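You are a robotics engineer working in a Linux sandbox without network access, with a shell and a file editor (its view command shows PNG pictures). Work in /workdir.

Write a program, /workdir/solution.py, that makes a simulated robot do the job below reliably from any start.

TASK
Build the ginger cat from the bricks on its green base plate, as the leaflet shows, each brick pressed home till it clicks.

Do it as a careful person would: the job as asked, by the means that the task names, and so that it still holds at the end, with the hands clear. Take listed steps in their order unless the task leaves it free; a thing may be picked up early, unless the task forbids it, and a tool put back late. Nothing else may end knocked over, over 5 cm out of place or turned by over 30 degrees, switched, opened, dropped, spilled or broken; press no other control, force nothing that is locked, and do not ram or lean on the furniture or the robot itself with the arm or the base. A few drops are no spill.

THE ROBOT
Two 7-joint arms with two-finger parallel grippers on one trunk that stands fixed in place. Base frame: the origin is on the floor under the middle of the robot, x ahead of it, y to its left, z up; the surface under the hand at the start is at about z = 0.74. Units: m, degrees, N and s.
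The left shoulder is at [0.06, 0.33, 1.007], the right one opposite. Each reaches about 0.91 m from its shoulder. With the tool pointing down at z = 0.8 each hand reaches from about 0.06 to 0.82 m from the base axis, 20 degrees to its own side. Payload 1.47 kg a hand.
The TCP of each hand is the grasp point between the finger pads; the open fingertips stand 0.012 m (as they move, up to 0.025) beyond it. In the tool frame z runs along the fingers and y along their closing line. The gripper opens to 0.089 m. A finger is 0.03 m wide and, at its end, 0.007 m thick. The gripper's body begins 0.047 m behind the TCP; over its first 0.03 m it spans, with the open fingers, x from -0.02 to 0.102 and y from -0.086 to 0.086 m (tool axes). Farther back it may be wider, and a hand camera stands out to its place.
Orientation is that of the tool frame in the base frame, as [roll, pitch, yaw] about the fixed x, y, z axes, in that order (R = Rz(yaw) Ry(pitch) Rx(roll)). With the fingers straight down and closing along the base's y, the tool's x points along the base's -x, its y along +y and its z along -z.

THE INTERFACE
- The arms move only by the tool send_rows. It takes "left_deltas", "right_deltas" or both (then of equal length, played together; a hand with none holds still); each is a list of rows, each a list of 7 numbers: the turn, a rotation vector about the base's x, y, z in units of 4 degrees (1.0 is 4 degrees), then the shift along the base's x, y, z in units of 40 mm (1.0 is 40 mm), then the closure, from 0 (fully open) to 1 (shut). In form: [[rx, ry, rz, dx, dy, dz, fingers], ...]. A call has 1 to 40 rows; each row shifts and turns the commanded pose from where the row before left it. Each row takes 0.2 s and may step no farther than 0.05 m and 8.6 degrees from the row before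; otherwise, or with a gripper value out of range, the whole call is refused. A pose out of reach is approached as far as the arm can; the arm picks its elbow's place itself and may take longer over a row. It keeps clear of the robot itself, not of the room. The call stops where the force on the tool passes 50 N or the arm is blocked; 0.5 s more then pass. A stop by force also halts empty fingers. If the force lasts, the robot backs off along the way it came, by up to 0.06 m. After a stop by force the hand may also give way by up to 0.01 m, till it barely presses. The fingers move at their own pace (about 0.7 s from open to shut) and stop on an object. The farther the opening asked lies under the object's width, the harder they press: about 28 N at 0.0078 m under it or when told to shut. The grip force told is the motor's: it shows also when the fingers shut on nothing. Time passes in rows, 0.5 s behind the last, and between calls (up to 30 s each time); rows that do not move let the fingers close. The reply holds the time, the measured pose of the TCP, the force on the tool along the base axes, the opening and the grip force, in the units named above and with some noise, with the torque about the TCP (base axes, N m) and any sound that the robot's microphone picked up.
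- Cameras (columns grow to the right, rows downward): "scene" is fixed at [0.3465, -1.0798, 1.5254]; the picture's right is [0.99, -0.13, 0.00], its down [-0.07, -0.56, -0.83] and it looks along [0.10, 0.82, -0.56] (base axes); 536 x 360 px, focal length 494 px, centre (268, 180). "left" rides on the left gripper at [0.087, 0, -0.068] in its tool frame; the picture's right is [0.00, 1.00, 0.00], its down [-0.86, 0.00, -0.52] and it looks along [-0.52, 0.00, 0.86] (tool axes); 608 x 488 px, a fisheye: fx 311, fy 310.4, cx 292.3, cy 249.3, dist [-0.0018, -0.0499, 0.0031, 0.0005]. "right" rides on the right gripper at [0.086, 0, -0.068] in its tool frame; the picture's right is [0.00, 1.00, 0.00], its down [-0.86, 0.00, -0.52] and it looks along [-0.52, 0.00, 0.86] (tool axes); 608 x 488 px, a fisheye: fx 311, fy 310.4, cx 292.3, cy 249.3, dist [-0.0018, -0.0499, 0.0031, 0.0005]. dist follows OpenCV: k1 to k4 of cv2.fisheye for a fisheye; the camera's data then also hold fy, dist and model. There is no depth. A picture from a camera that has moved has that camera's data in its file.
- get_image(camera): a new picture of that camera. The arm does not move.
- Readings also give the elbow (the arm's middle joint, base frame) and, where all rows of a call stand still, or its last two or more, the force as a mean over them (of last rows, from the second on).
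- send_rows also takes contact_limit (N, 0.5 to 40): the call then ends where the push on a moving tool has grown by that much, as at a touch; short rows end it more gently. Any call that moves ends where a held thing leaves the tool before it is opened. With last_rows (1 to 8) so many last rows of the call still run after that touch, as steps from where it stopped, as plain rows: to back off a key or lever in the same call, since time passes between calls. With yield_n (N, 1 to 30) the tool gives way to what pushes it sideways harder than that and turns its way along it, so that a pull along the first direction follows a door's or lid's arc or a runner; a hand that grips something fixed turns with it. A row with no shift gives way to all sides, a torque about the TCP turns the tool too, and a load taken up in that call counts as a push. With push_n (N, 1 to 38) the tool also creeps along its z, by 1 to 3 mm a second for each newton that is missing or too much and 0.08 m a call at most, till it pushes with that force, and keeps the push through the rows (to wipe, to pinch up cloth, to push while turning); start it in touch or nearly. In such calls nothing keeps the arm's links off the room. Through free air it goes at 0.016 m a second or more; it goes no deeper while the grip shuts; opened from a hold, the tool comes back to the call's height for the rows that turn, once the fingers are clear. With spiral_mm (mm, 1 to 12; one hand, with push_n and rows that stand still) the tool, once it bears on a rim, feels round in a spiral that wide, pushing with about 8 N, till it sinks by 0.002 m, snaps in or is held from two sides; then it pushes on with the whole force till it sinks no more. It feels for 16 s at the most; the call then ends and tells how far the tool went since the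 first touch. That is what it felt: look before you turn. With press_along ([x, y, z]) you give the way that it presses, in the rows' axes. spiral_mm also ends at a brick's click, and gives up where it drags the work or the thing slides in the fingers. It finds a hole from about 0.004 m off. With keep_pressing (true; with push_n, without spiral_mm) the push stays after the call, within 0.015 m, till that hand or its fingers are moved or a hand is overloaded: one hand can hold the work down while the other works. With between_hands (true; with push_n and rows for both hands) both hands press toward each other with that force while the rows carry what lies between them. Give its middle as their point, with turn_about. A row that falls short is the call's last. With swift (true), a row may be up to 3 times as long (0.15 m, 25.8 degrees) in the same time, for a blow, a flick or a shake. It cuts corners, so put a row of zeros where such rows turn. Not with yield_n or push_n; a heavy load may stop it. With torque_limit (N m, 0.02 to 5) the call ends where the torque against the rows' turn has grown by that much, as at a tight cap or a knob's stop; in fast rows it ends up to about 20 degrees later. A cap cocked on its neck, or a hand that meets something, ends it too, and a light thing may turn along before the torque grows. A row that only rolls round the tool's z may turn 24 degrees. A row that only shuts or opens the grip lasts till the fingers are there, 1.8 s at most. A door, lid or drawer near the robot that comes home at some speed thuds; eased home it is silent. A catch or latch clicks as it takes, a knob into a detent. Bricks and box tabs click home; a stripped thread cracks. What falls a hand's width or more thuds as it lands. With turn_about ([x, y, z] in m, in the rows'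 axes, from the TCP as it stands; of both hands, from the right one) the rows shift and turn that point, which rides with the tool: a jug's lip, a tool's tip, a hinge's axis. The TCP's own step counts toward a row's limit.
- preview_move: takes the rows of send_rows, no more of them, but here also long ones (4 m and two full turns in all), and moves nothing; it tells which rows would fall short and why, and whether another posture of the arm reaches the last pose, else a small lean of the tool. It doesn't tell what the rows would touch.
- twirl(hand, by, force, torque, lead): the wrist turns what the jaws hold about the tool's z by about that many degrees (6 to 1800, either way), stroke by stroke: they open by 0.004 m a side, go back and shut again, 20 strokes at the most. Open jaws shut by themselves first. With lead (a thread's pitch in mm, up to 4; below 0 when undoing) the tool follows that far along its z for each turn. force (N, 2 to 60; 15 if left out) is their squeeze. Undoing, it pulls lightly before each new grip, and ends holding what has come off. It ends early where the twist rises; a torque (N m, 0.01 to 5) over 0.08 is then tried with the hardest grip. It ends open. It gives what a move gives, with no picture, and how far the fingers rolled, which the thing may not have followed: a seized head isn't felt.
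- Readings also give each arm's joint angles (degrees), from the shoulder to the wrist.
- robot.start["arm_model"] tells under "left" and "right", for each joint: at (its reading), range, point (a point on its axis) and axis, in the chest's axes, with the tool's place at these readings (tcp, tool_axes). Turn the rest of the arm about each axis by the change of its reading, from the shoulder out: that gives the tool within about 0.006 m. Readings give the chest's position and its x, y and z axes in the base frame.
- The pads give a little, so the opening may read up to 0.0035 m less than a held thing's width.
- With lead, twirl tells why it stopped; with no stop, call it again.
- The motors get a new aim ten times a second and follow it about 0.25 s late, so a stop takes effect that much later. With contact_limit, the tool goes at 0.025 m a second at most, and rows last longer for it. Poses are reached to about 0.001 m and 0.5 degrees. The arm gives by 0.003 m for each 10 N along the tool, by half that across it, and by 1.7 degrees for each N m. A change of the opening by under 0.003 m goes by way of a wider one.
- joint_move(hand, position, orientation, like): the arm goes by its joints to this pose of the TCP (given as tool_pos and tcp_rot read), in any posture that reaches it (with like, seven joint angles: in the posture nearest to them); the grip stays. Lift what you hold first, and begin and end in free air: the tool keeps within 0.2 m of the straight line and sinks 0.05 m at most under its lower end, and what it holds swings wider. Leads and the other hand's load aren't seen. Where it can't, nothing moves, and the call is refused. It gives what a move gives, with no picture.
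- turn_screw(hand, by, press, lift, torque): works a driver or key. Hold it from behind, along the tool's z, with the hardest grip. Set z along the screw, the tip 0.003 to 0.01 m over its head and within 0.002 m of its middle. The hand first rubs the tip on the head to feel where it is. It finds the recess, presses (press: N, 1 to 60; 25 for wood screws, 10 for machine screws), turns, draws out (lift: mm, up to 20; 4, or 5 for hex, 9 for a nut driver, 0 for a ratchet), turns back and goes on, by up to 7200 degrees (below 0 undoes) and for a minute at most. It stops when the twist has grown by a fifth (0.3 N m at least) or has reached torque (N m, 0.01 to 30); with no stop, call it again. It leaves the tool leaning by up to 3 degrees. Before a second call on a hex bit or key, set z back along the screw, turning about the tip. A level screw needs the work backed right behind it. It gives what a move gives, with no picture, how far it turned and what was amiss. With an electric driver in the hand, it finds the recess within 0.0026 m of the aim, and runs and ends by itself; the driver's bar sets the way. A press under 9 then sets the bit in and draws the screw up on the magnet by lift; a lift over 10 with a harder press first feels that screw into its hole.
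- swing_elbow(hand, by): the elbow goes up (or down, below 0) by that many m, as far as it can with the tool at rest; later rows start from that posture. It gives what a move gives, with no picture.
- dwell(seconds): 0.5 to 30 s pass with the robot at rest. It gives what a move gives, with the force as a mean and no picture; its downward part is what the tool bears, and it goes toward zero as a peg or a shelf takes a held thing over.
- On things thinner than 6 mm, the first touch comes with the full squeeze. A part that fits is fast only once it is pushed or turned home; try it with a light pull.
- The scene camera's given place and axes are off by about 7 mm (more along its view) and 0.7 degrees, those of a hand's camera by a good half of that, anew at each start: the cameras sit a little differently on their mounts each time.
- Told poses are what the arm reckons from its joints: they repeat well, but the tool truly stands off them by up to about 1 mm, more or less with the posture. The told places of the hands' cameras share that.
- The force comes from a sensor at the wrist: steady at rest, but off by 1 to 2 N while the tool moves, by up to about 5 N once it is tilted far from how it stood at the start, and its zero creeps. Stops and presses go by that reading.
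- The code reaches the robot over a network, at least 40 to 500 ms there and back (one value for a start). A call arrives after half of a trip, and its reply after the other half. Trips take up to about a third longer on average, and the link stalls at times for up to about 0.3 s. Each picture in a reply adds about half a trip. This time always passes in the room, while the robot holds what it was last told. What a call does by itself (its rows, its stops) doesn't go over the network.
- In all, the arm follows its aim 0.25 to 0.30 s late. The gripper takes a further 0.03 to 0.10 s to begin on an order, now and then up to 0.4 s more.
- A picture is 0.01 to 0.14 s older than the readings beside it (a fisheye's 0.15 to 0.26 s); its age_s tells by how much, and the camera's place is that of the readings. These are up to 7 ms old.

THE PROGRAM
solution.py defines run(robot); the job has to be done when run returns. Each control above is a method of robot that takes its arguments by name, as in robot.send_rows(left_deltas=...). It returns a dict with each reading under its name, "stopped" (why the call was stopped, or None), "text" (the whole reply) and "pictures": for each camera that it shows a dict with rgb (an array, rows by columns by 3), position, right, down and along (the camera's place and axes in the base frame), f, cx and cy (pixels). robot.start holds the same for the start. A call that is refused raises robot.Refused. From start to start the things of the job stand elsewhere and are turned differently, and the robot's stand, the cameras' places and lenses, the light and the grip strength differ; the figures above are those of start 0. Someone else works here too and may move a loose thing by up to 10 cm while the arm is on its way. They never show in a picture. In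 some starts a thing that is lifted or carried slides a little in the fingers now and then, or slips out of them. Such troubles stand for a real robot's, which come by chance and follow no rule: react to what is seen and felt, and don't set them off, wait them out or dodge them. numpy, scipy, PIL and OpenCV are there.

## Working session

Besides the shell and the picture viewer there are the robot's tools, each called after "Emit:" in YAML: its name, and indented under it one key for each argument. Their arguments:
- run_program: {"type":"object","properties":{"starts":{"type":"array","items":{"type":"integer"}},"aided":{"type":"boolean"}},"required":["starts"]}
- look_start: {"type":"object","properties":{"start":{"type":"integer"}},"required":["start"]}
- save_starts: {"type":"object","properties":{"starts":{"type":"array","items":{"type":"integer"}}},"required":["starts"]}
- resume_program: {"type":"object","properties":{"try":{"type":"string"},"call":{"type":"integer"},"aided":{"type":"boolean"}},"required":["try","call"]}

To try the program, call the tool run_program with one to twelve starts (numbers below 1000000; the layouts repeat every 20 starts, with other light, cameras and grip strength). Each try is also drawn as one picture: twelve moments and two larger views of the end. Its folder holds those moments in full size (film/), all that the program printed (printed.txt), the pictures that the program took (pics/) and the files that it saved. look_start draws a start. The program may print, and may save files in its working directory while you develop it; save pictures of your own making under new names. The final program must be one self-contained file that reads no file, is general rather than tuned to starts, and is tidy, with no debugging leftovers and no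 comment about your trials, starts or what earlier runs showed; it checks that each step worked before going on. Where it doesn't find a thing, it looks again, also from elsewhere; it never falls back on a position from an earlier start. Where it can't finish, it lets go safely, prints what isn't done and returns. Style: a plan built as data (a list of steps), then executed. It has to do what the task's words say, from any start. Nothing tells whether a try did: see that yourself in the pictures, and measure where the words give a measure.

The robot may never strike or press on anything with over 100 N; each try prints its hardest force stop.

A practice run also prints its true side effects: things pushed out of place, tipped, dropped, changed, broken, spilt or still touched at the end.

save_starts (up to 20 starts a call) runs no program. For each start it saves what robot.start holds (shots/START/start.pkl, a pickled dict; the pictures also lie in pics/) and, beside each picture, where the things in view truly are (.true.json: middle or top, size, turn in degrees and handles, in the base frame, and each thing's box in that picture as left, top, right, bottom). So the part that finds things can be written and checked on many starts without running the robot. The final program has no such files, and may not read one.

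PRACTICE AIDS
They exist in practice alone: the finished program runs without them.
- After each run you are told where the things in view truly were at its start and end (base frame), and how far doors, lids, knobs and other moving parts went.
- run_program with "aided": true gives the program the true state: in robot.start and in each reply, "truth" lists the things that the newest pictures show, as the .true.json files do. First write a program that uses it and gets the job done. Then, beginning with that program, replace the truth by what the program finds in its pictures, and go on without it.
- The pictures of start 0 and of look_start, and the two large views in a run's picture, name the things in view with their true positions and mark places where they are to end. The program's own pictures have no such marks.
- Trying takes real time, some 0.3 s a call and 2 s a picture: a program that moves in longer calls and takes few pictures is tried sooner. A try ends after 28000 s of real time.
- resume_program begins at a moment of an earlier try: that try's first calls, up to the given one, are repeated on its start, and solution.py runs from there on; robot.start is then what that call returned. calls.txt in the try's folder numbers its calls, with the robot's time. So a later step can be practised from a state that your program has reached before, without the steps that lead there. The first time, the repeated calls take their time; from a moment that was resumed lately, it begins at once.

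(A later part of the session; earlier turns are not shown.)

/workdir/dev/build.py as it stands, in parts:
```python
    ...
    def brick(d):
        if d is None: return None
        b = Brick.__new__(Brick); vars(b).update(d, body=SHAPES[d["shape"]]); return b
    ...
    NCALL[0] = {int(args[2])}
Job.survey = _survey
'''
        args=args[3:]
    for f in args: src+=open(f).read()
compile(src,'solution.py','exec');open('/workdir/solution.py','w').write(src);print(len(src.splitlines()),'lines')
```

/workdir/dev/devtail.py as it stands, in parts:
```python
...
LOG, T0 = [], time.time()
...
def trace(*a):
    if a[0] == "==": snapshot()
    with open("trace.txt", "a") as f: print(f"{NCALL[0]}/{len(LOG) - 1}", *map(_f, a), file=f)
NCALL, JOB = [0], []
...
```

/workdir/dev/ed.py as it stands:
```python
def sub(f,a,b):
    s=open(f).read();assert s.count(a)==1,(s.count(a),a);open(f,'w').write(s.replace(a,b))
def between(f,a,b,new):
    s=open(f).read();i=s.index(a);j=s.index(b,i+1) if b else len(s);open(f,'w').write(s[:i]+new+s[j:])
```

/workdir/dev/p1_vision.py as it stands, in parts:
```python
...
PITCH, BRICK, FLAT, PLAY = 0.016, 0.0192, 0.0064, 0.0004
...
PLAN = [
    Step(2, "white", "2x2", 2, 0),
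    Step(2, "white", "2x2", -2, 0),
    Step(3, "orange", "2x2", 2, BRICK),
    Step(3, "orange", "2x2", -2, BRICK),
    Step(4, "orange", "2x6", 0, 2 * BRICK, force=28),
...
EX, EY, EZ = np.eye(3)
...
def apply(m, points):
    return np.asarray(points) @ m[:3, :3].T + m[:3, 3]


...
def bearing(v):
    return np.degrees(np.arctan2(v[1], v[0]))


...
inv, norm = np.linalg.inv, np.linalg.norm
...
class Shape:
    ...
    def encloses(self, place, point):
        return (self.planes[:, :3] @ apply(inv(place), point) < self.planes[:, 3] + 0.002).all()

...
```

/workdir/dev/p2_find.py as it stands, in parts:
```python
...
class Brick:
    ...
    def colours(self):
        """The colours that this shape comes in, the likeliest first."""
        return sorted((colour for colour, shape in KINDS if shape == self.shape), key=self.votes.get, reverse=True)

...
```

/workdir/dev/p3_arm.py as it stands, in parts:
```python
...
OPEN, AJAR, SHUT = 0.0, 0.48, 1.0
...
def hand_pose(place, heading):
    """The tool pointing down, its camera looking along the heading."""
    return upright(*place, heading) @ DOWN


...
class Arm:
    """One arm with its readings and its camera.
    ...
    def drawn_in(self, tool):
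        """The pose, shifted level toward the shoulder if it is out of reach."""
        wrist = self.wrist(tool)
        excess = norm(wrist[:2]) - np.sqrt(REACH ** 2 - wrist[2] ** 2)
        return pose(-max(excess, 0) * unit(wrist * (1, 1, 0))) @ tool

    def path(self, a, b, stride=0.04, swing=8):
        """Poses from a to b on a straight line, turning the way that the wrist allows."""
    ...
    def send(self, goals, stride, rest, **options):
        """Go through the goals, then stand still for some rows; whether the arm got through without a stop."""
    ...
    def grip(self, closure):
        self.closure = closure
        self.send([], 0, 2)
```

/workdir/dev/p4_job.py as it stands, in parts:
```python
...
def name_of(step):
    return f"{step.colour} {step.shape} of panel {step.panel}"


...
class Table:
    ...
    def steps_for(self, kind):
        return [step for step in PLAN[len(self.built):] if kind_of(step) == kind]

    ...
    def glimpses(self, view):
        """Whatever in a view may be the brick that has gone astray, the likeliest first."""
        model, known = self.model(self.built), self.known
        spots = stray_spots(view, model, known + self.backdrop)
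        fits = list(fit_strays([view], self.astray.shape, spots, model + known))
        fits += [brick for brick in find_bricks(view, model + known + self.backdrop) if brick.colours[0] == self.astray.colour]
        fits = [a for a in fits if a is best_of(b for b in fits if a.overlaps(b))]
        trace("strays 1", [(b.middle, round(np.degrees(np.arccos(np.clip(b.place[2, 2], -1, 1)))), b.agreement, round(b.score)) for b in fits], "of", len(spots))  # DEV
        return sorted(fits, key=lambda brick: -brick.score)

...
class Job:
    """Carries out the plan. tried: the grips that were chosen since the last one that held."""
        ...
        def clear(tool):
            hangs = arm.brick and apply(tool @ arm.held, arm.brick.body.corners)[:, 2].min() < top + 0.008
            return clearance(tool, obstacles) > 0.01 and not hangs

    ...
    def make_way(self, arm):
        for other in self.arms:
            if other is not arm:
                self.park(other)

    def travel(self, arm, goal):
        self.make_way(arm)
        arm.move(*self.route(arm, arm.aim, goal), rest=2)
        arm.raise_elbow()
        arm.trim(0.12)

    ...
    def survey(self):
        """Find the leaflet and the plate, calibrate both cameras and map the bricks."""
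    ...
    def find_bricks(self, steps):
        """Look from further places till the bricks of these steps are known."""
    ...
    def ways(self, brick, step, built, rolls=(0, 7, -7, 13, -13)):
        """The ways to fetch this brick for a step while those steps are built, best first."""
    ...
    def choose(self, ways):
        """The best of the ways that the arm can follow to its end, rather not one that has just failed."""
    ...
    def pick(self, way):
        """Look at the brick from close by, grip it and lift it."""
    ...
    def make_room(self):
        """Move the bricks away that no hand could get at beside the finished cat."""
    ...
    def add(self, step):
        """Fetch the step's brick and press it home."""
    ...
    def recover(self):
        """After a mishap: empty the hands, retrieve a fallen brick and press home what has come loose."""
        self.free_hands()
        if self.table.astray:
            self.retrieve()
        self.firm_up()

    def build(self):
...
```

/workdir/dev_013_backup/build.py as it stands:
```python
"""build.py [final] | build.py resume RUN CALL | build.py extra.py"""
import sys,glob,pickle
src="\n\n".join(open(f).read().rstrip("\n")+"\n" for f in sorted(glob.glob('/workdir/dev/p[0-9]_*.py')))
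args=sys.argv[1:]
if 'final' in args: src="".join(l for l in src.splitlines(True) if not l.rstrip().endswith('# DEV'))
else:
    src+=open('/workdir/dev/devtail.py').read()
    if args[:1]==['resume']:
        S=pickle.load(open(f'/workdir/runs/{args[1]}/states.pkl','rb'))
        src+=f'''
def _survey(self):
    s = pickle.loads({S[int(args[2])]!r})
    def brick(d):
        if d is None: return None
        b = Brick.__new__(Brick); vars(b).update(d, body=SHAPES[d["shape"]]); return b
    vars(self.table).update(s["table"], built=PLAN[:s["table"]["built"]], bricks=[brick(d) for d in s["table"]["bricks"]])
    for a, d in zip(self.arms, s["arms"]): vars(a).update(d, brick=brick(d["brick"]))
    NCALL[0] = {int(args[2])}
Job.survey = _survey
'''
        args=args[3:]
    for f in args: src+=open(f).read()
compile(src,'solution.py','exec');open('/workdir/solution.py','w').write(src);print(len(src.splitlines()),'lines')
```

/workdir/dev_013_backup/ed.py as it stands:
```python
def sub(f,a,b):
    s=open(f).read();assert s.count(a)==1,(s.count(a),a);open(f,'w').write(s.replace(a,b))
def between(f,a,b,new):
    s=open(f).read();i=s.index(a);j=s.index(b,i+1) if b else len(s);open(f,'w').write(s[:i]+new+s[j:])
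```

```bash
cd /workdir; awk -F/ '$1>=583 && $1<=600' runs/022_start323/trace.txt | grep -v "held\|gap" | cut -c1-150; echo; awk -F/ '($1>=342 && $1<=358)||($1>=398 && $1<=414)' runs/022_start325/trace.txt | grep -v "held\|gap\|edge\|plate" | cut -c1-130; cat dev/presses.py
```

```text
584/111 plate (0.519) ([424.79 -38.06 740.08] -148 [-0.23 -0.09])
587/112 plate (0.525) ([424.92 -38.10 739.55] -148 [-0.22 -0.01])
588/112      . hover [0.26 0.06 9.66] [0.00 -0.08 -0.00] J (-11 20 54 112 -19 57 18) t 1.01e+03 1274
589/112      . edge [0.40 0.09 8.66] [0.00 -0.08 -0.00]
590/112      . edge [0.53 0.12 7.46] [0.00 -0.08 -0.00]
591/112      . edge [0.23 0.19 6.46] [0.00 -0.08 -0.00]
592/112      . touch [-0.40 0.29 4.67] [-0.00 0.12 -0.00] F [-0.06 0.28 2.80] at (-16 -17)
593/112      . 4 [0.79 0.57 4.77] [-0.00 0.22 -0.10] F [-1.05 -0.16 3.40] at (-15 -4)
594/112    ! right (heard: pop) [0.466 -0.013 0.894] [1.30 1.20 6.20] 0.0316
594/112      . 7 [-0.55 0.38 4.37] [-0.01 0.52 -0.10] F [-1.66 -0.01 6.20] at (-8 -7)
595/112      . eased [-0.66 0.37 4.37] [0.00 0.02 -0.00] F [0.14 0.03 2.60] at (-19 -7)
596/113 plate (0.506) ([425.07 -38.07 739.88] -148 [-0.23 -0.02])
596/113 seated? [-0.49 0.26 4.04] [0.23 0.04 -0.09] -
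596/113 push miss -0.487 aside -0.487
598/114 sticks? 0.523 740 0.524 740 [0.10 0.40 0.00]
598/114 MISHAP a joint of the model came loose
598/114 == white round of panel 9

346/72      . hover [-0.14 0.50 8.48] [0.08 0.16 -0.02] J (5 47 30 72 -17 62 -52) t 692 873
350/72      . touch [-0.56 0.03 2.99] [0.09 -0.04 -0.02] F [1.20 0.03 1.80] at (-26 -10)
351/72      . 4 [-1.04 -0.39 2.78] [0.18 0.06 0.10] F [0.44 0.78 3.40] at (-19 -6)
352/72    ! left (heard: click) [0.660 0.029 0.855] [0.80 -0.20 3.70] 0.0316
352/72      . 7 [-1.20 -0.58 0.38] [-0.01 0.16 0.17] F [0.56 1.17 4.20] at (-12 -8)
353/72    ! left (heard: pop) [0.661 0.028 0.854] [-0.40 0.70 -0.20] 0.0316
353/72      . eased [0.03 -0.06 0.16] [-0.22 0.35 0.14] F [-0.40 0.02 0.30] at (-2 15)
354/73 seated? [-0.08 0.05 0.30] [-0.13 0.43 -0.16] -
355/73    ! left (heard: click) [0.661 0.028 0.854] [-0.30 0.00 -0.30] 0.0468
357/74 == white 2x4 of panel 7
398/81    -> [9.00 44.00 24.00 70.00 -11.00 65.00 -56.00] [-0.04 0.10 0.20] 789
404/83      . hover [-0.12 -0.05 8.75] [-0.00 -0.18 -0.13] J (9 44 24 72 -11 63 -56) t 796 984
408/83    ! left (heard: pop) [0.661 0.028 0.877] [-0.90 0.50 2.10] 0.0316
408/83      . touch [-0.21 0.16 3.85] [-0.00 -0.18 -0.13] F [-0.14 -0.69 2.50] at (-5 28)
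409/83      . 4 [-1.13 -1.09 3.44] [-0.20 -0.08 -0.05] F [0.92 0.34 2.80] at (-32 41)
410/83    ! left (heard: click) [0.660 0.029 0.876] [-0.80 1.40 6.40] 0.0316
410/83      . 7 [-0.73 -0.96 3.14] [-0.10 -0.08 -0.04] F [-1.04 -0.54 6.80] at (-7 4)
411/83      . 10.7 [-0.82 -0.85 2.85] [0.10 -0.28 -0.11] F [-0.24 -0.69 9.70] at (-4 7)
412/83    ! left (heard: click) [0.660 0.029 0.873] [0.70 -0.40 10.40] 0.0316
412/83      . 14.3 [-0.94 -1.24 0.05] [-0.10 -0.28 -0.04] F [0.85 0.85 10.80] at (-3 4)
413/83      . eased [-0.80 -1.31 0.13] [-0.20 0.02 0.05] F [0.08 -0.41 2.40] at (-21 6)
import sys,re,glob
# compact per-press view: z(F) sequence
def nums(s): return [float(x) for x in s.split()]
def parse(d):
    P=[];name='';click=False
    for l in open(d+'/trace.txt'):
        w=l.split()
        if w[1]=='==': name=w[2][0]+w[3]+w[-1]
        elif 'heard: click' in l: click=True
        elif w[1]=='thumb' or (w[1]=='.' and w[2]=='hover'): P.append(dict(name=name,call=w[0],kind=w[1] if w[1]=='thumb' else 'press',S=[])); click=False
        elif w[1]=='.' and w[2]!='edge':
            g=re.findall(r'[\[(]([^\])]*)[\])]',l); P[-1]['S'].append((w[2],nums(g[0]),nums(g[1]),nums(g[2]),nums(g[3]),click)); click=False
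        elif w[1]=='seated?': P[-1]['seated']=' '.join(w[2:-1])
    return P
def show(p):
    S=p['S']
    if not S: return
    m=S[-2]
    print(p['call'],p['name'],p['kind'][0],'xy%.1f,%.1f'%tuple(S[0][1][:2]),' '.join('%.1f/%.0f%s'%(s[1][2],s[3][2],'!'*s[5]) for s in S),'tilt%.1f,%.1f'%tuple(m[2][:2]),'at%d,%d'%tuple(m[4]),p.get('seated',''))
if __name__=='__main__':
    for d in sorted(glob.glob(f'/workdir/runs/{sys.argv[1]}*')):
        print(d[-12:])
        for p in parse(d):
            c=int(p['call'].split('/')[0]); S=p['S']
            if S and eval(sys.argv[2]): show(p)
```

```bash
cd /workdir; python dev/build.py resume 022_start322 279
```

```text
1936 lines
```

Emit:
resume_program:
  try: "022_start322"
  call: 279

```text
start 322: the program crashed; ended at 587 s after 0 calls; force stops 0; side effects: none; picture: runs/023_start322/film.png
truly, at the start (base frame, m): green base plate middle [0.439, -0.046, 0.745], turned -99.0 degrees; white two-by-two brick middle [0.4, -0.426, 0.752], turned 180.0 degrees; white two-by-two brick middle [0.242, 0.029, 0.752], turned -50.0 degrees; orange two-by-two brick middle [0.279, 0.231, 0.752], turned 11.0 degrees; orange two-by-two brick middle [0.306, -0.024, 0.752], turned -165.0 degrees; orange two-by-six brick middle [0.388, 0.315, 0.752], turned -104.0 degrees; orange two-by-two brick middle [0.233, -0.142, 0.752], turned -47.0 degrees; brown two-by-two brick middle [0.456, -0.206, 0.752], turned -178.0 degrees; white two-by-two brick middle [0.251, 0.144, 0.752], turned -45.0 degrees; orange two-by-two brick middle [0.372, -0.29, 0.752], turned 63.0 degrees; red two-by-two building plate middle [0.618, 0.158, 0.745], turned -102.0 degrees; brown two-by-two brick middle [0.617, 0.02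, 0.752], turned -18.0 degrees; white two-by-four brick middle [0.508, 0.068, 0.752], turned 25.0 degrees; light green one-by-two brick middle [0.431, 0.142, 0.752], turned 16.0 degrees; orange two-by-two brick middle [0.287, 0.086, 0.752], turned -175.0 degrees; light green one-by-two brick middle [0.513, 0.361, 0.752], turned 85.0 degrees
truly, at the end (base frame, m): green base plate middle [0.437, -0.042, 0.745], turned -100.0 degrees; white two-by-two brick middle [0.432, -0.074, 0.758], turned -10.0 degrees; white two-by-two brick middle [0.442, -0.011, 0.758], turned 170.0 degrees; orange two-by-two brick middle [0.442, -0.011, 0.777], turned 80.0 degrees; orange two-by-two brick middle [0.306, -0.024, 0.752], turned -165.0 degrees; orange two-by-six brick middle [0.437, -0.042, 0.797], turned 80.0 degrees; orange two-by-two brick middle [0.432, -0.074, 0.777], turned 80.0 degrees; brown two-by-two brick middle [0.437, -0.042, 0.816], turned 170.0 degrees; white two-by-two brick middle [0.432, -0.074, 0.816], turned 170.0 degrees; orange two-by-two brick middle [0.439, -0.118, 0.757], turned -90.0 degrees; red two-by-two building plate middle [0.618, 0.158, 0.745], turned -102.0 degrees; brown two-by-two brick middle [0.617, 0.02, 0.752], turned -18.0 degrees; white two-by-four brick middle [0.508, 0.068, 0.752], turned 25.0 degrees; light green one-by-two brick middle [0.431, 0.142, 0.752], turned 16.0 degrees; orange two-by-two brick middle [0.287, 0.086, 0.752], turned -175.0 degrees; light green one-by-two brick middle [0.513, 0.361, 0.752], turned 85.0 degrees
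, line 1864, in run
    job = Job(robot)
  File "solution.py", line 1916, in _i
    def _i(self, robot): _init(self, robot); JOB.append(self)
                         ~~~~~^^^^^^^^^^^^^
  File "solution.py", line 1291, in __init__
    self.arms = [Arm(robot, self.ears, side) for side in ("right", "left")]
                 ~~~^^^^^^^^^^^^^^^^^^^^^^^^
  File "solution.py", line 872, in __init__
    camera = robot.start["pictures"][side]
             ~~~~~~~~~~~~~~~~~~~~~~~^^^^^^
KeyError: 'right'

Traceback (most recent call last):
  File "solution.py", line 1924, in run
    print("built", len(JOB[0].table.built), "calls", NCALL[0], "pics", len(LOG), "real", int(time.time() - T0), "cpu", int(time.process_time()))
                       ~~~^^^
IndexError: list index out of range
```

```bash
cd /workdir; python - <<'E'
import sys; sys.path.insert(0,'dev')
from ed import *
sub('dev/build.py',"Job.survey = _survey\n","""Job.survey = _survey
_arm_init = Arm.__init__
def _ai(self, robot, ears, side):
    robot.start["pictures"].setdefault(side, dict(position=EZ, right=EX, down=EY, along=EZ))
    robot.start.setdefault("arm_model", dict(left=dict(point=[[0.06, 0.33, 0]]), right=dict(point=[[0.06, -0.33, 0]])))
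    _arm_init(self, robot, ears, side)
Arm.__init__ = _ai
""")
E
python dev/build.py resume 022_start322 279
```

```text
1942 lines
```

Emit:
resume_program:
  try: "022_start322"
  call: 279

```text
start 322: the program ran to its end; ended at 1228 s after 353 calls; force stops 0; side effects: none; picture: runs/024_start322/film.png
truly, at the start (base frame, m): green base plate middle [0.439, -0.046, 0.745], turned -99.0 degrees; white two-by-two brick middle [0.4, -0.426, 0.752], turned 180.0 degrees; white two-by-two brick middle [0.242, 0.029, 0.752], turned -50.0 degrees; orange two-by-two brick middle [0.279, 0.231, 0.752], turned 11.0 degrees; orange two-by-two brick middle [0.306, -0.024, 0.752], turned -165.0 degrees; orange two-by-six brick middle [0.388, 0.315, 0.752], turned -104.0 degrees; orange two-by-two brick middle [0.233, -0.142, 0.752], turned -47.0 degrees; brown two-by-two brick middle [0.456, -0.206, 0.752], turned -178.0 degrees; white two-by-two brick middle [0.251, 0.144, 0.752], turned -45.0 degrees; orange two-by-two brick middle [0.372, -0.29, 0.752], turned 63.0 degrees; red two-by-two building plate middle [0.618, 0.158, 0.745], turned -102.0 degrees; brown two-by-two brick middle [0.617, 0.02, 0.752], turned -18.0 degrees; white two-by-four brick middle [0.508, 0.068, 0.752], turned 25.0 degrees; light green one-by-two brick middle [0.431, 0.142, 0.752], turned 16.0 degrees; orange two-by-two brick middle [0.287, 0.086, 0.752], turned -175.0 degrees; light green one-by-two brick middle [0.513, 0.361, 0.752], turned 85.0 degrees
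truly, at the end (base frame, m): green base plate middle [0.435, -0.045, 0.745], turned -99.0 degrees; white two-by-two brick middle [0.429, -0.076, 0.758], turned -9.0 degrees; brown two-by-two brick middle [0.443, 0.003, 0.854], turned 170.0 degrees; white two-by-four brick middle [0.429, -0.076, 0.841], turned 81.0 degrees; light green one-by-two brick middle [0.425, -0.1, 0.861], turned -9.0 degrees; orange two-by-two sloped brick middle [0.432, -0.06, 0.88], turned -99.0 degrees; orange two-by-two sloped brick middle [0.427, -0.092, 0.88], turned 81.0 degrees
lime 1x2 of panel 8: the brick slipped out of the fingers
The cat is built, and every brick has clicked home.
built 18 calls 632 pics 64 real 684 cpu 57
```

```bash
cd /workdir; cp dev/p[0-9]_*.py keep/; grep "stray\|put down\|MISHAP" runs/024_start322/trace.txt | cut -c1-200
```

```text
285/0 put down right (orange 2x2) [0.31 -0.20]  tilt 0 tool z [-0.00 0.00 -1.00] [-2.00 -25.00 33.00 164.00 21.00 39.00 101.00]
456/29 MISHAP the brick slipped out of the fingers
459/30 strays 1 (([0.499 0.288 0.750] 0 0.46 21) ([0.431 0.142 0.750] 0 0.554 33)) of 13
465/33 strays 3 None
```

View /workdir/runs/024_start322/film.png

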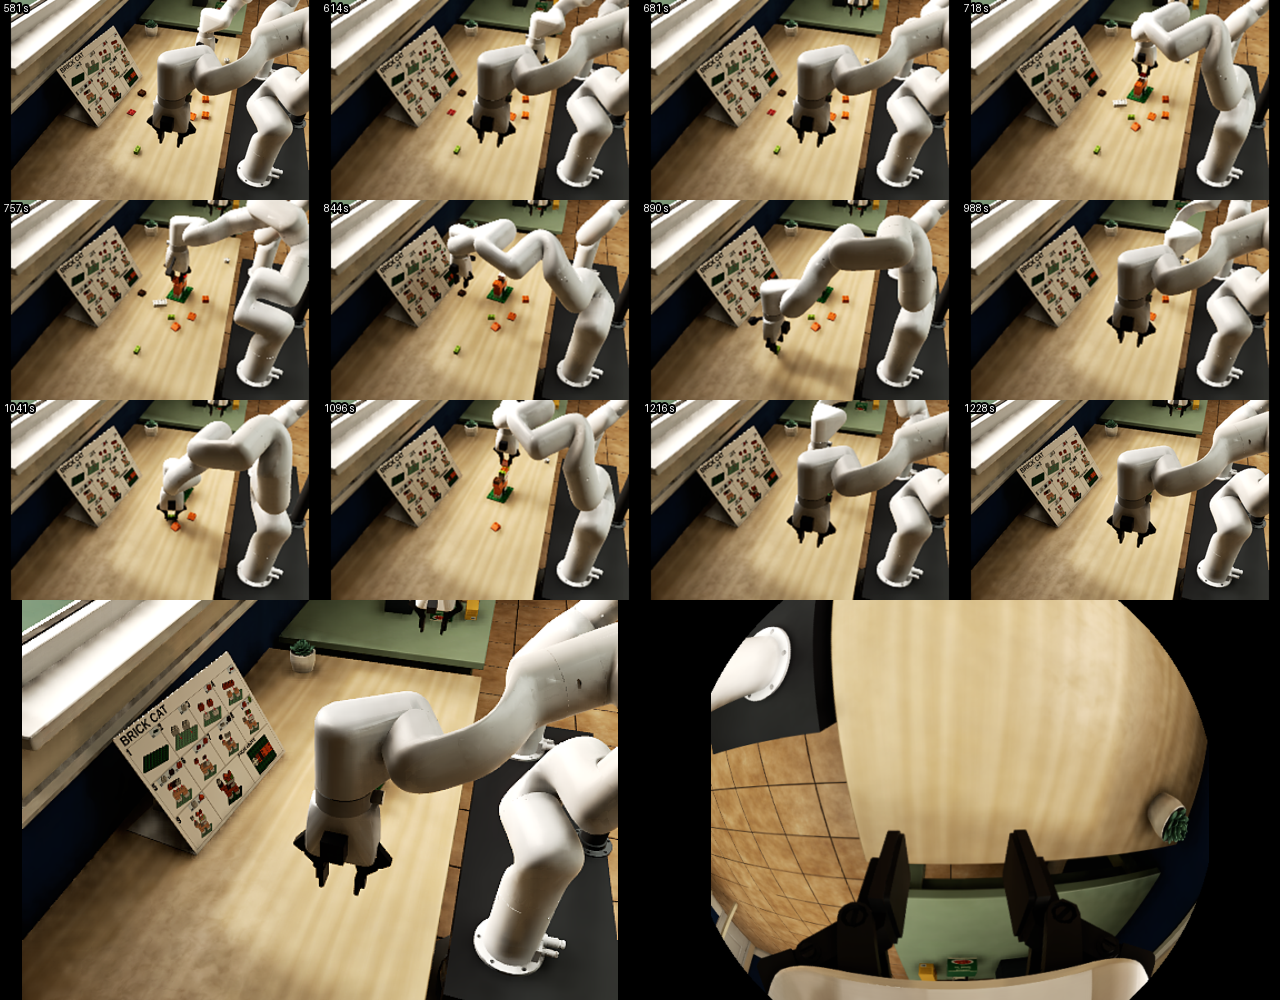

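```bash
cd /workdir; head -14 runs/024_start322/trace.txt | cut -c1-170; sed -n 277,283p runs/022_start322/calls.txt | cut -c1-220; sed -n 277,283p runs/024_start322/calls.txt | cut -c1-220; tail -3 runs/023_start322/calls.txt | cut -c1-200; awk -F/ '$1>=276 && $1<=280' runs/022_start322/trace.txt | cut -c1-260; ls runs/024_start322/pics | tail -2
```

```text
279/-1 == white 2x2 of panel 2
281/-1    gap [14.44 56.88 -3.16] [-0.23 0.02 39.91]
282/-1    gap [1.04 1.18 -0.26] [-0.21 0.20 0.41]
282/-1 elbow right [-10.00 -27.00 42.00 164.00 28.00 41.00 96.00] [0.311 -0.201 0.823]
283/-1    -> [-2.00 -25.00 33.00 164.00 21.00 39.00 101.00] [0.70 0.90 -0.46] 600
284/-1    gap [0.80 0.90 -0.36] [-0.21 0.20 0.40]
285/0 held [0.00 0.13 -0.19] [0.00 0.01 -0.21] 0.568
285/0 held [0.62 0.17 -0.94] [0.01 0.46 -0.12] 0.587
285/0 put down right (orange 2x2) [0.31 -0.20]  tilt 0 tool z [-0.00 0.00 -1.00] [-2.00 -25.00 33.00 164.00 21.00 39.00 101.00]
286/0    gap [1.10 0.78 -0.85] [-0.21 0.20 0.20]
287/0    ! right (stopped in row 13 (right hand): the force on the tool changed by as much as was asked; the commanded pose now lies on the row's line, as far along as ) 
289/0 == white 2x2 of panel 2
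289/0 == orange 2x2 of panel 3
289/0 == orange 2x2 of panel 3
277 579.6 s get_image
278 581.4 s send_rows
279 586.8 s send_rows
280 590.5 s send_rows
281 590.7 s get_image
282 603.3 s send_rows
283 603.5 s get_image
277 579.6 s get_image
278 581.4 s send_rows
279 588.1 s send_rows
280 591.6 s preview_move
281 596.8 s send_rows
282 599.0 s send_rows
283 600.2 s swing_elbow
277 579.6 s get_image
278 581.4 s send_rows
279 586.8 s send_rows
276/61 gripped 0.0317 22.4 [-0.20 -0.40 0.60] [0.14 -0.48 0.11] [0.00 -0.20 0.30]
277/62 held [-0.05 0.15 -0.02] [0.00 0.00 -0.39] 0.603
279/62    ! right (heard: thud stopped in row 24 (right hand): the held thing left the tool; the commanded pose is now the measured one) [0.429 -0.065 0.871] [-0.10 0.20 0.10] 0
279/62 MISHAP the brick slipped out of the fingers
279/62 == orange 2x2 of panel 5
685_right.json
685_right.png
```

```bash
cd /workdir; python - <<'E'
import sys; sys.path.insert(0,'dev')
from ed import *
sub('dev/p4_job.py',"""        fits += [brick for brick in find_bricks(view, model + known + self.backdrop) if brick.colours[0] == self.astray.colour]
""","""        fits += [brick for brick in find_bricks(view, model + known + self.backdrop)
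                 if brick.colours[0] == self.astray.colour and not any(body.encloses(m, brick.middle) for body, m in known)]
""")
E
cat > dev/after_slip.py <<'E'

_s2 = Job.survey
def _s3(self):
    _s2(self)
    for a in self.arms:
        a.aim = a.tool
        if a.brick:
            self.table.astray, a.brick, a.closure = self.table.steps_for(a.brick.kind)[0], None, AJAR
            self.table.clues.append(np.array([0.429, -0.065, 0.871]))
Job.survey = _s3
E
python dev/build.py resume 022_start322 279 dev/after_slip.py
```

```text
1953 lines
```

Emit:
resume_program:
  try: "022_start322"
  call: 283

```text
start 322: the program ran to its end; ended at 1268 s after 354 calls; force stops 0; side effects: none; picture: runs/025_start322/film.png
truly, at the start (base frame, m): green base plate middle [0.439, -0.046, 0.745], turned -99.0 degrees; white two-by-two brick middle [0.4, -0.426, 0.752], turned 180.0 degrees; white two-by-two brick middle [0.242, 0.029, 0.752], turned -50.0 degrees; orange two-by-two brick middle [0.279, 0.231, 0.752], turned 11.0 degrees; orange two-by-two brick middle [0.306, -0.024, 0.752], turned -165.0 degrees; orange two-by-six brick middle [0.388, 0.315, 0.752], turned -104.0 degrees; orange two-by-two brick middle [0.233, -0.142, 0.752], turned -47.0 degrees; brown two-by-two brick middle [0.456, -0.206, 0.752], turned -178.0 degrees; white two-by-two brick middle [0.251, 0.144, 0.752], turned -45.0 degrees; orange two-by-two brick middle [0.372, -0.29, 0.752], turned 63.0 degrees; red two-by-two building plate middle [0.618, 0.158, 0.745], turned -102.0 degrees; brown two-by-two brick middle [0.617, 0.02, 0.752], turned -18.0 degrees; white two-by-four brick middle [0.508, 0.068, 0.752], turned 25.0 degrees; light green one-by-two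 brick middle [0.431, 0.142, 0.752], turned 16.0 degrees; orange two-by-two brick middle [0.287, 0.086, 0.752], turned -175.0 degrees; light green one-by-two brick middle [0.513, 0.361, 0.752], turned 85.0 degrees
truly, at the end (base frame, m): green base plate middle [0.435, -0.042, 0.745], turned -98.0 degrees; brown two-by-two brick middle [0.442, 0.006, 0.854], turned 171.0 degrees; white two-by-four brick middle [0.43, -0.073, 0.841], turned 82.0 degrees; light green one-by-two brick middle [0.427, -0.097, 0.861], turned -8.0 degrees; orange two-by-two sloped brick middle [0.432, -0.057, 0.88], turned -98.0 degrees; orange two-by-two sloped brick middle [0.428, -0.089, 0.88], turned 82.0 degrees
brown 2x2 of panel 7: the brick slipped out of the fingers
The cat is built, and every brick has clicked home.
built 18 calls 633 pics 67 real 740 cpu 74
```

```bash
cd /workdir; grep "stray\|put down\|MISHAP" runs/025_start322/trace.txt | cut -c1-200; cat > dev/ends.py <<'E'
import sys,glob,cv2,numpy as np
I=[]
for d in sorted(glob.glob(f'/workdir/runs/{sys.argv[1]}_*')):
    f=sorted(glob.glob(d+'/pics/*.png'),key=lambda p:int(p.split('/')[-1].split('_')[0]))[-1]
    im=cv2.resize(cv2.imread(f)[20:420,100:500],(270,270),interpolation=cv2.INTER_AREA)
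    cv2.putText(im,d.split('start')[-1],(4,20),0,.7,(0,0,255),2); I.append(im)
while len(I)%4 and len(I)>4: I.append(0*I[0])
cv2.imwrite('/workdir/m.png',np.vstack([np.hstack(I[i:i+4]) for i in range(0,len(I),4)]))
E
python dev/ends.py "02[245]"
```

```text
281/0 strays 1 (([0.394 -0.196 0.750] 1 0.645 70)) of 13
289/3 strays 3 ([0.394 -0.195 0.750] 1 0.651 194)
416/25 MISHAP the brick slipped out of the fingers
418/26 strays 1 (([0.574 0.017 0.750] 1 0.525 44)) of 13
424/29 strays 3 ([0.574 0.017 0.749] 1 0.523 132)
```

View /workdir/m.png

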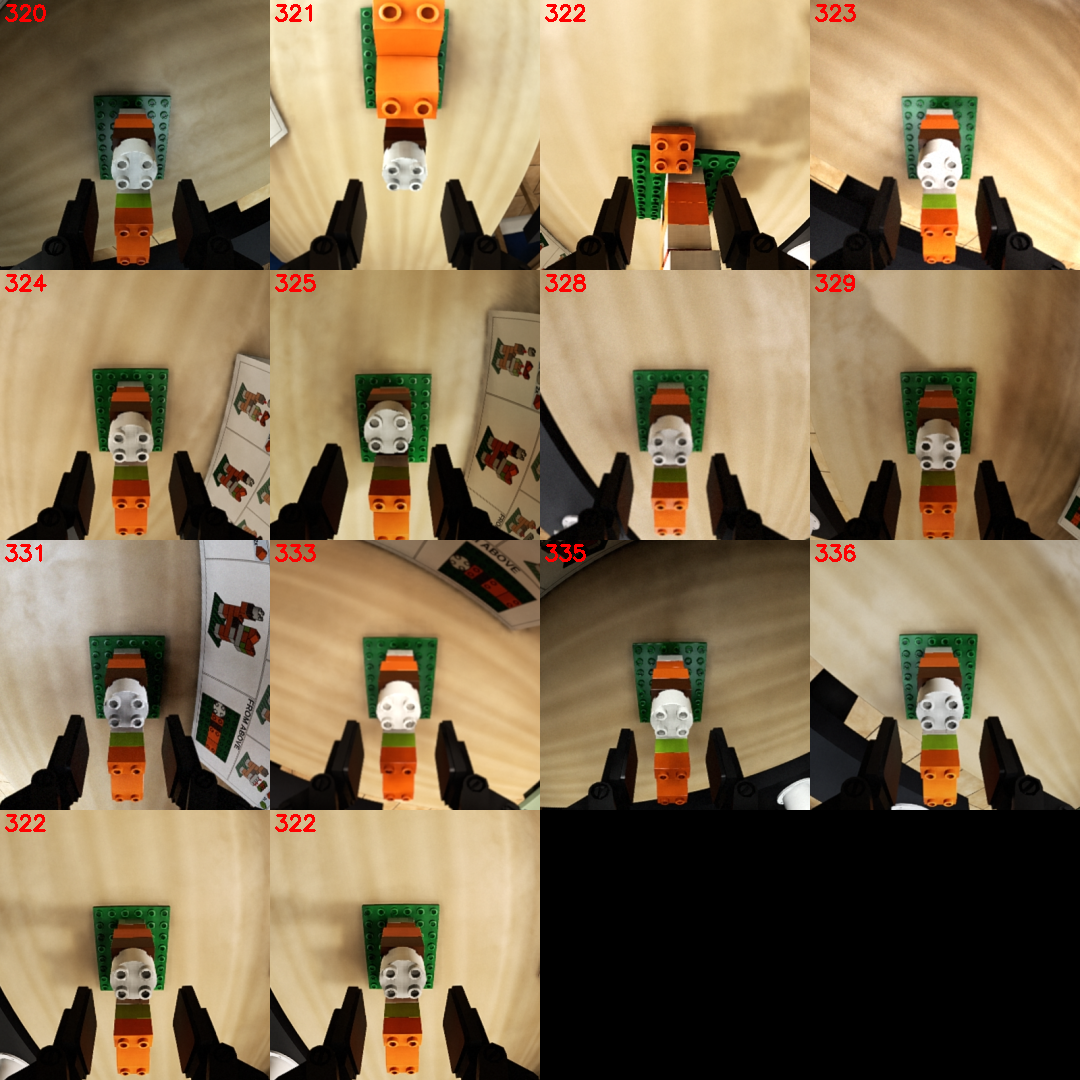

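```bash
cd /workdir; cat > dev/drop2.py <<'E'

class Late(BaseException): pass
_look = Arm.look
def _l(self):
    if time.time() - T0 > 2900 or (T1 and time.time() - T1[0] > 1000): raise Late()
    return _look(self)
Arm.look = _l
T1 = []
def _build(self):
    self.survey()
    table = self.table
    rng = np.random.default_rng(int(table.plate[0, 3] * 1e5))
    k = [4, 6, 8, 10, 11, 12][rng.integers(6)]
    try:
      for step in PLAN[:k]:
        for _ in range(5):
            try:
                trace("==", name_of(step)); self.recover()
                if step.height == 2 * BRICK: self.make_room()
                self.add(step); break
            except Mishap as m: pass
      for n in range(7):
        brick = max((b for b in table.bricks if b.shape != "flat" and table.steps_for(b.kind)), key=lambda b: rng.random())
        try:
            trace("==", "drop", brick.shape, "x"); T1.clear()
            step = table.steps_for(brick.kind)[0]
            at = rng.uniform(-.085, .085), rng.uniform(-.07, .07)
            spot = apply(table.plate, (*at, 0))[:2]
            way = self.choose([w for w in self.ways(brick, step._replace(beside=False), table.built) if w.goal is None and norm(spot - w.arm.shoulder[:2]) < .69])
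            self.pick(way); arm = way.arm
            tool = arm.drawn_in(hand_pose((*spot, table.top + 0.044), bearing(spot - arm.shoulder[:2]) + arm.sign * rng.uniform(60, 280)))
            self.travel(arm, tool)
            arm.brick = None; arm.grip(0.5); arm.send([], 0, 3); arm.closure = AJAR
            arm.aim = arm.tool
            table.astray = step; table.clues.append(tool[:3, 3])
        except (Mishap, self.robot.Refused) as m:
            print(m); at = (9, 9)
        c0 = NCALL[0]; T1[:] = [time.time()]
        for attempt in range(4):
            try:
                trace("==", "recover", brick.shape, "x"); self.recover(); break
            except Mishap as m: print("  ", m); trace("MISHAP", m)
            except Hopeless as m: print("  ", m); break
        print(c0, brick.kind, np.round(at, 3), "LOST" if table.astray else "ok", NCALL[0] - c0, self.ears.home)
        if table.astray or time.time() - T0 > 2400: break
    except Late: print("LATE", NCALL[0])
    self.make_way(None)
Job.build = _build
Job.finish = lambda self: None
E
python dev/build.py dev/drop2.py
```

```text
1974 lines
```

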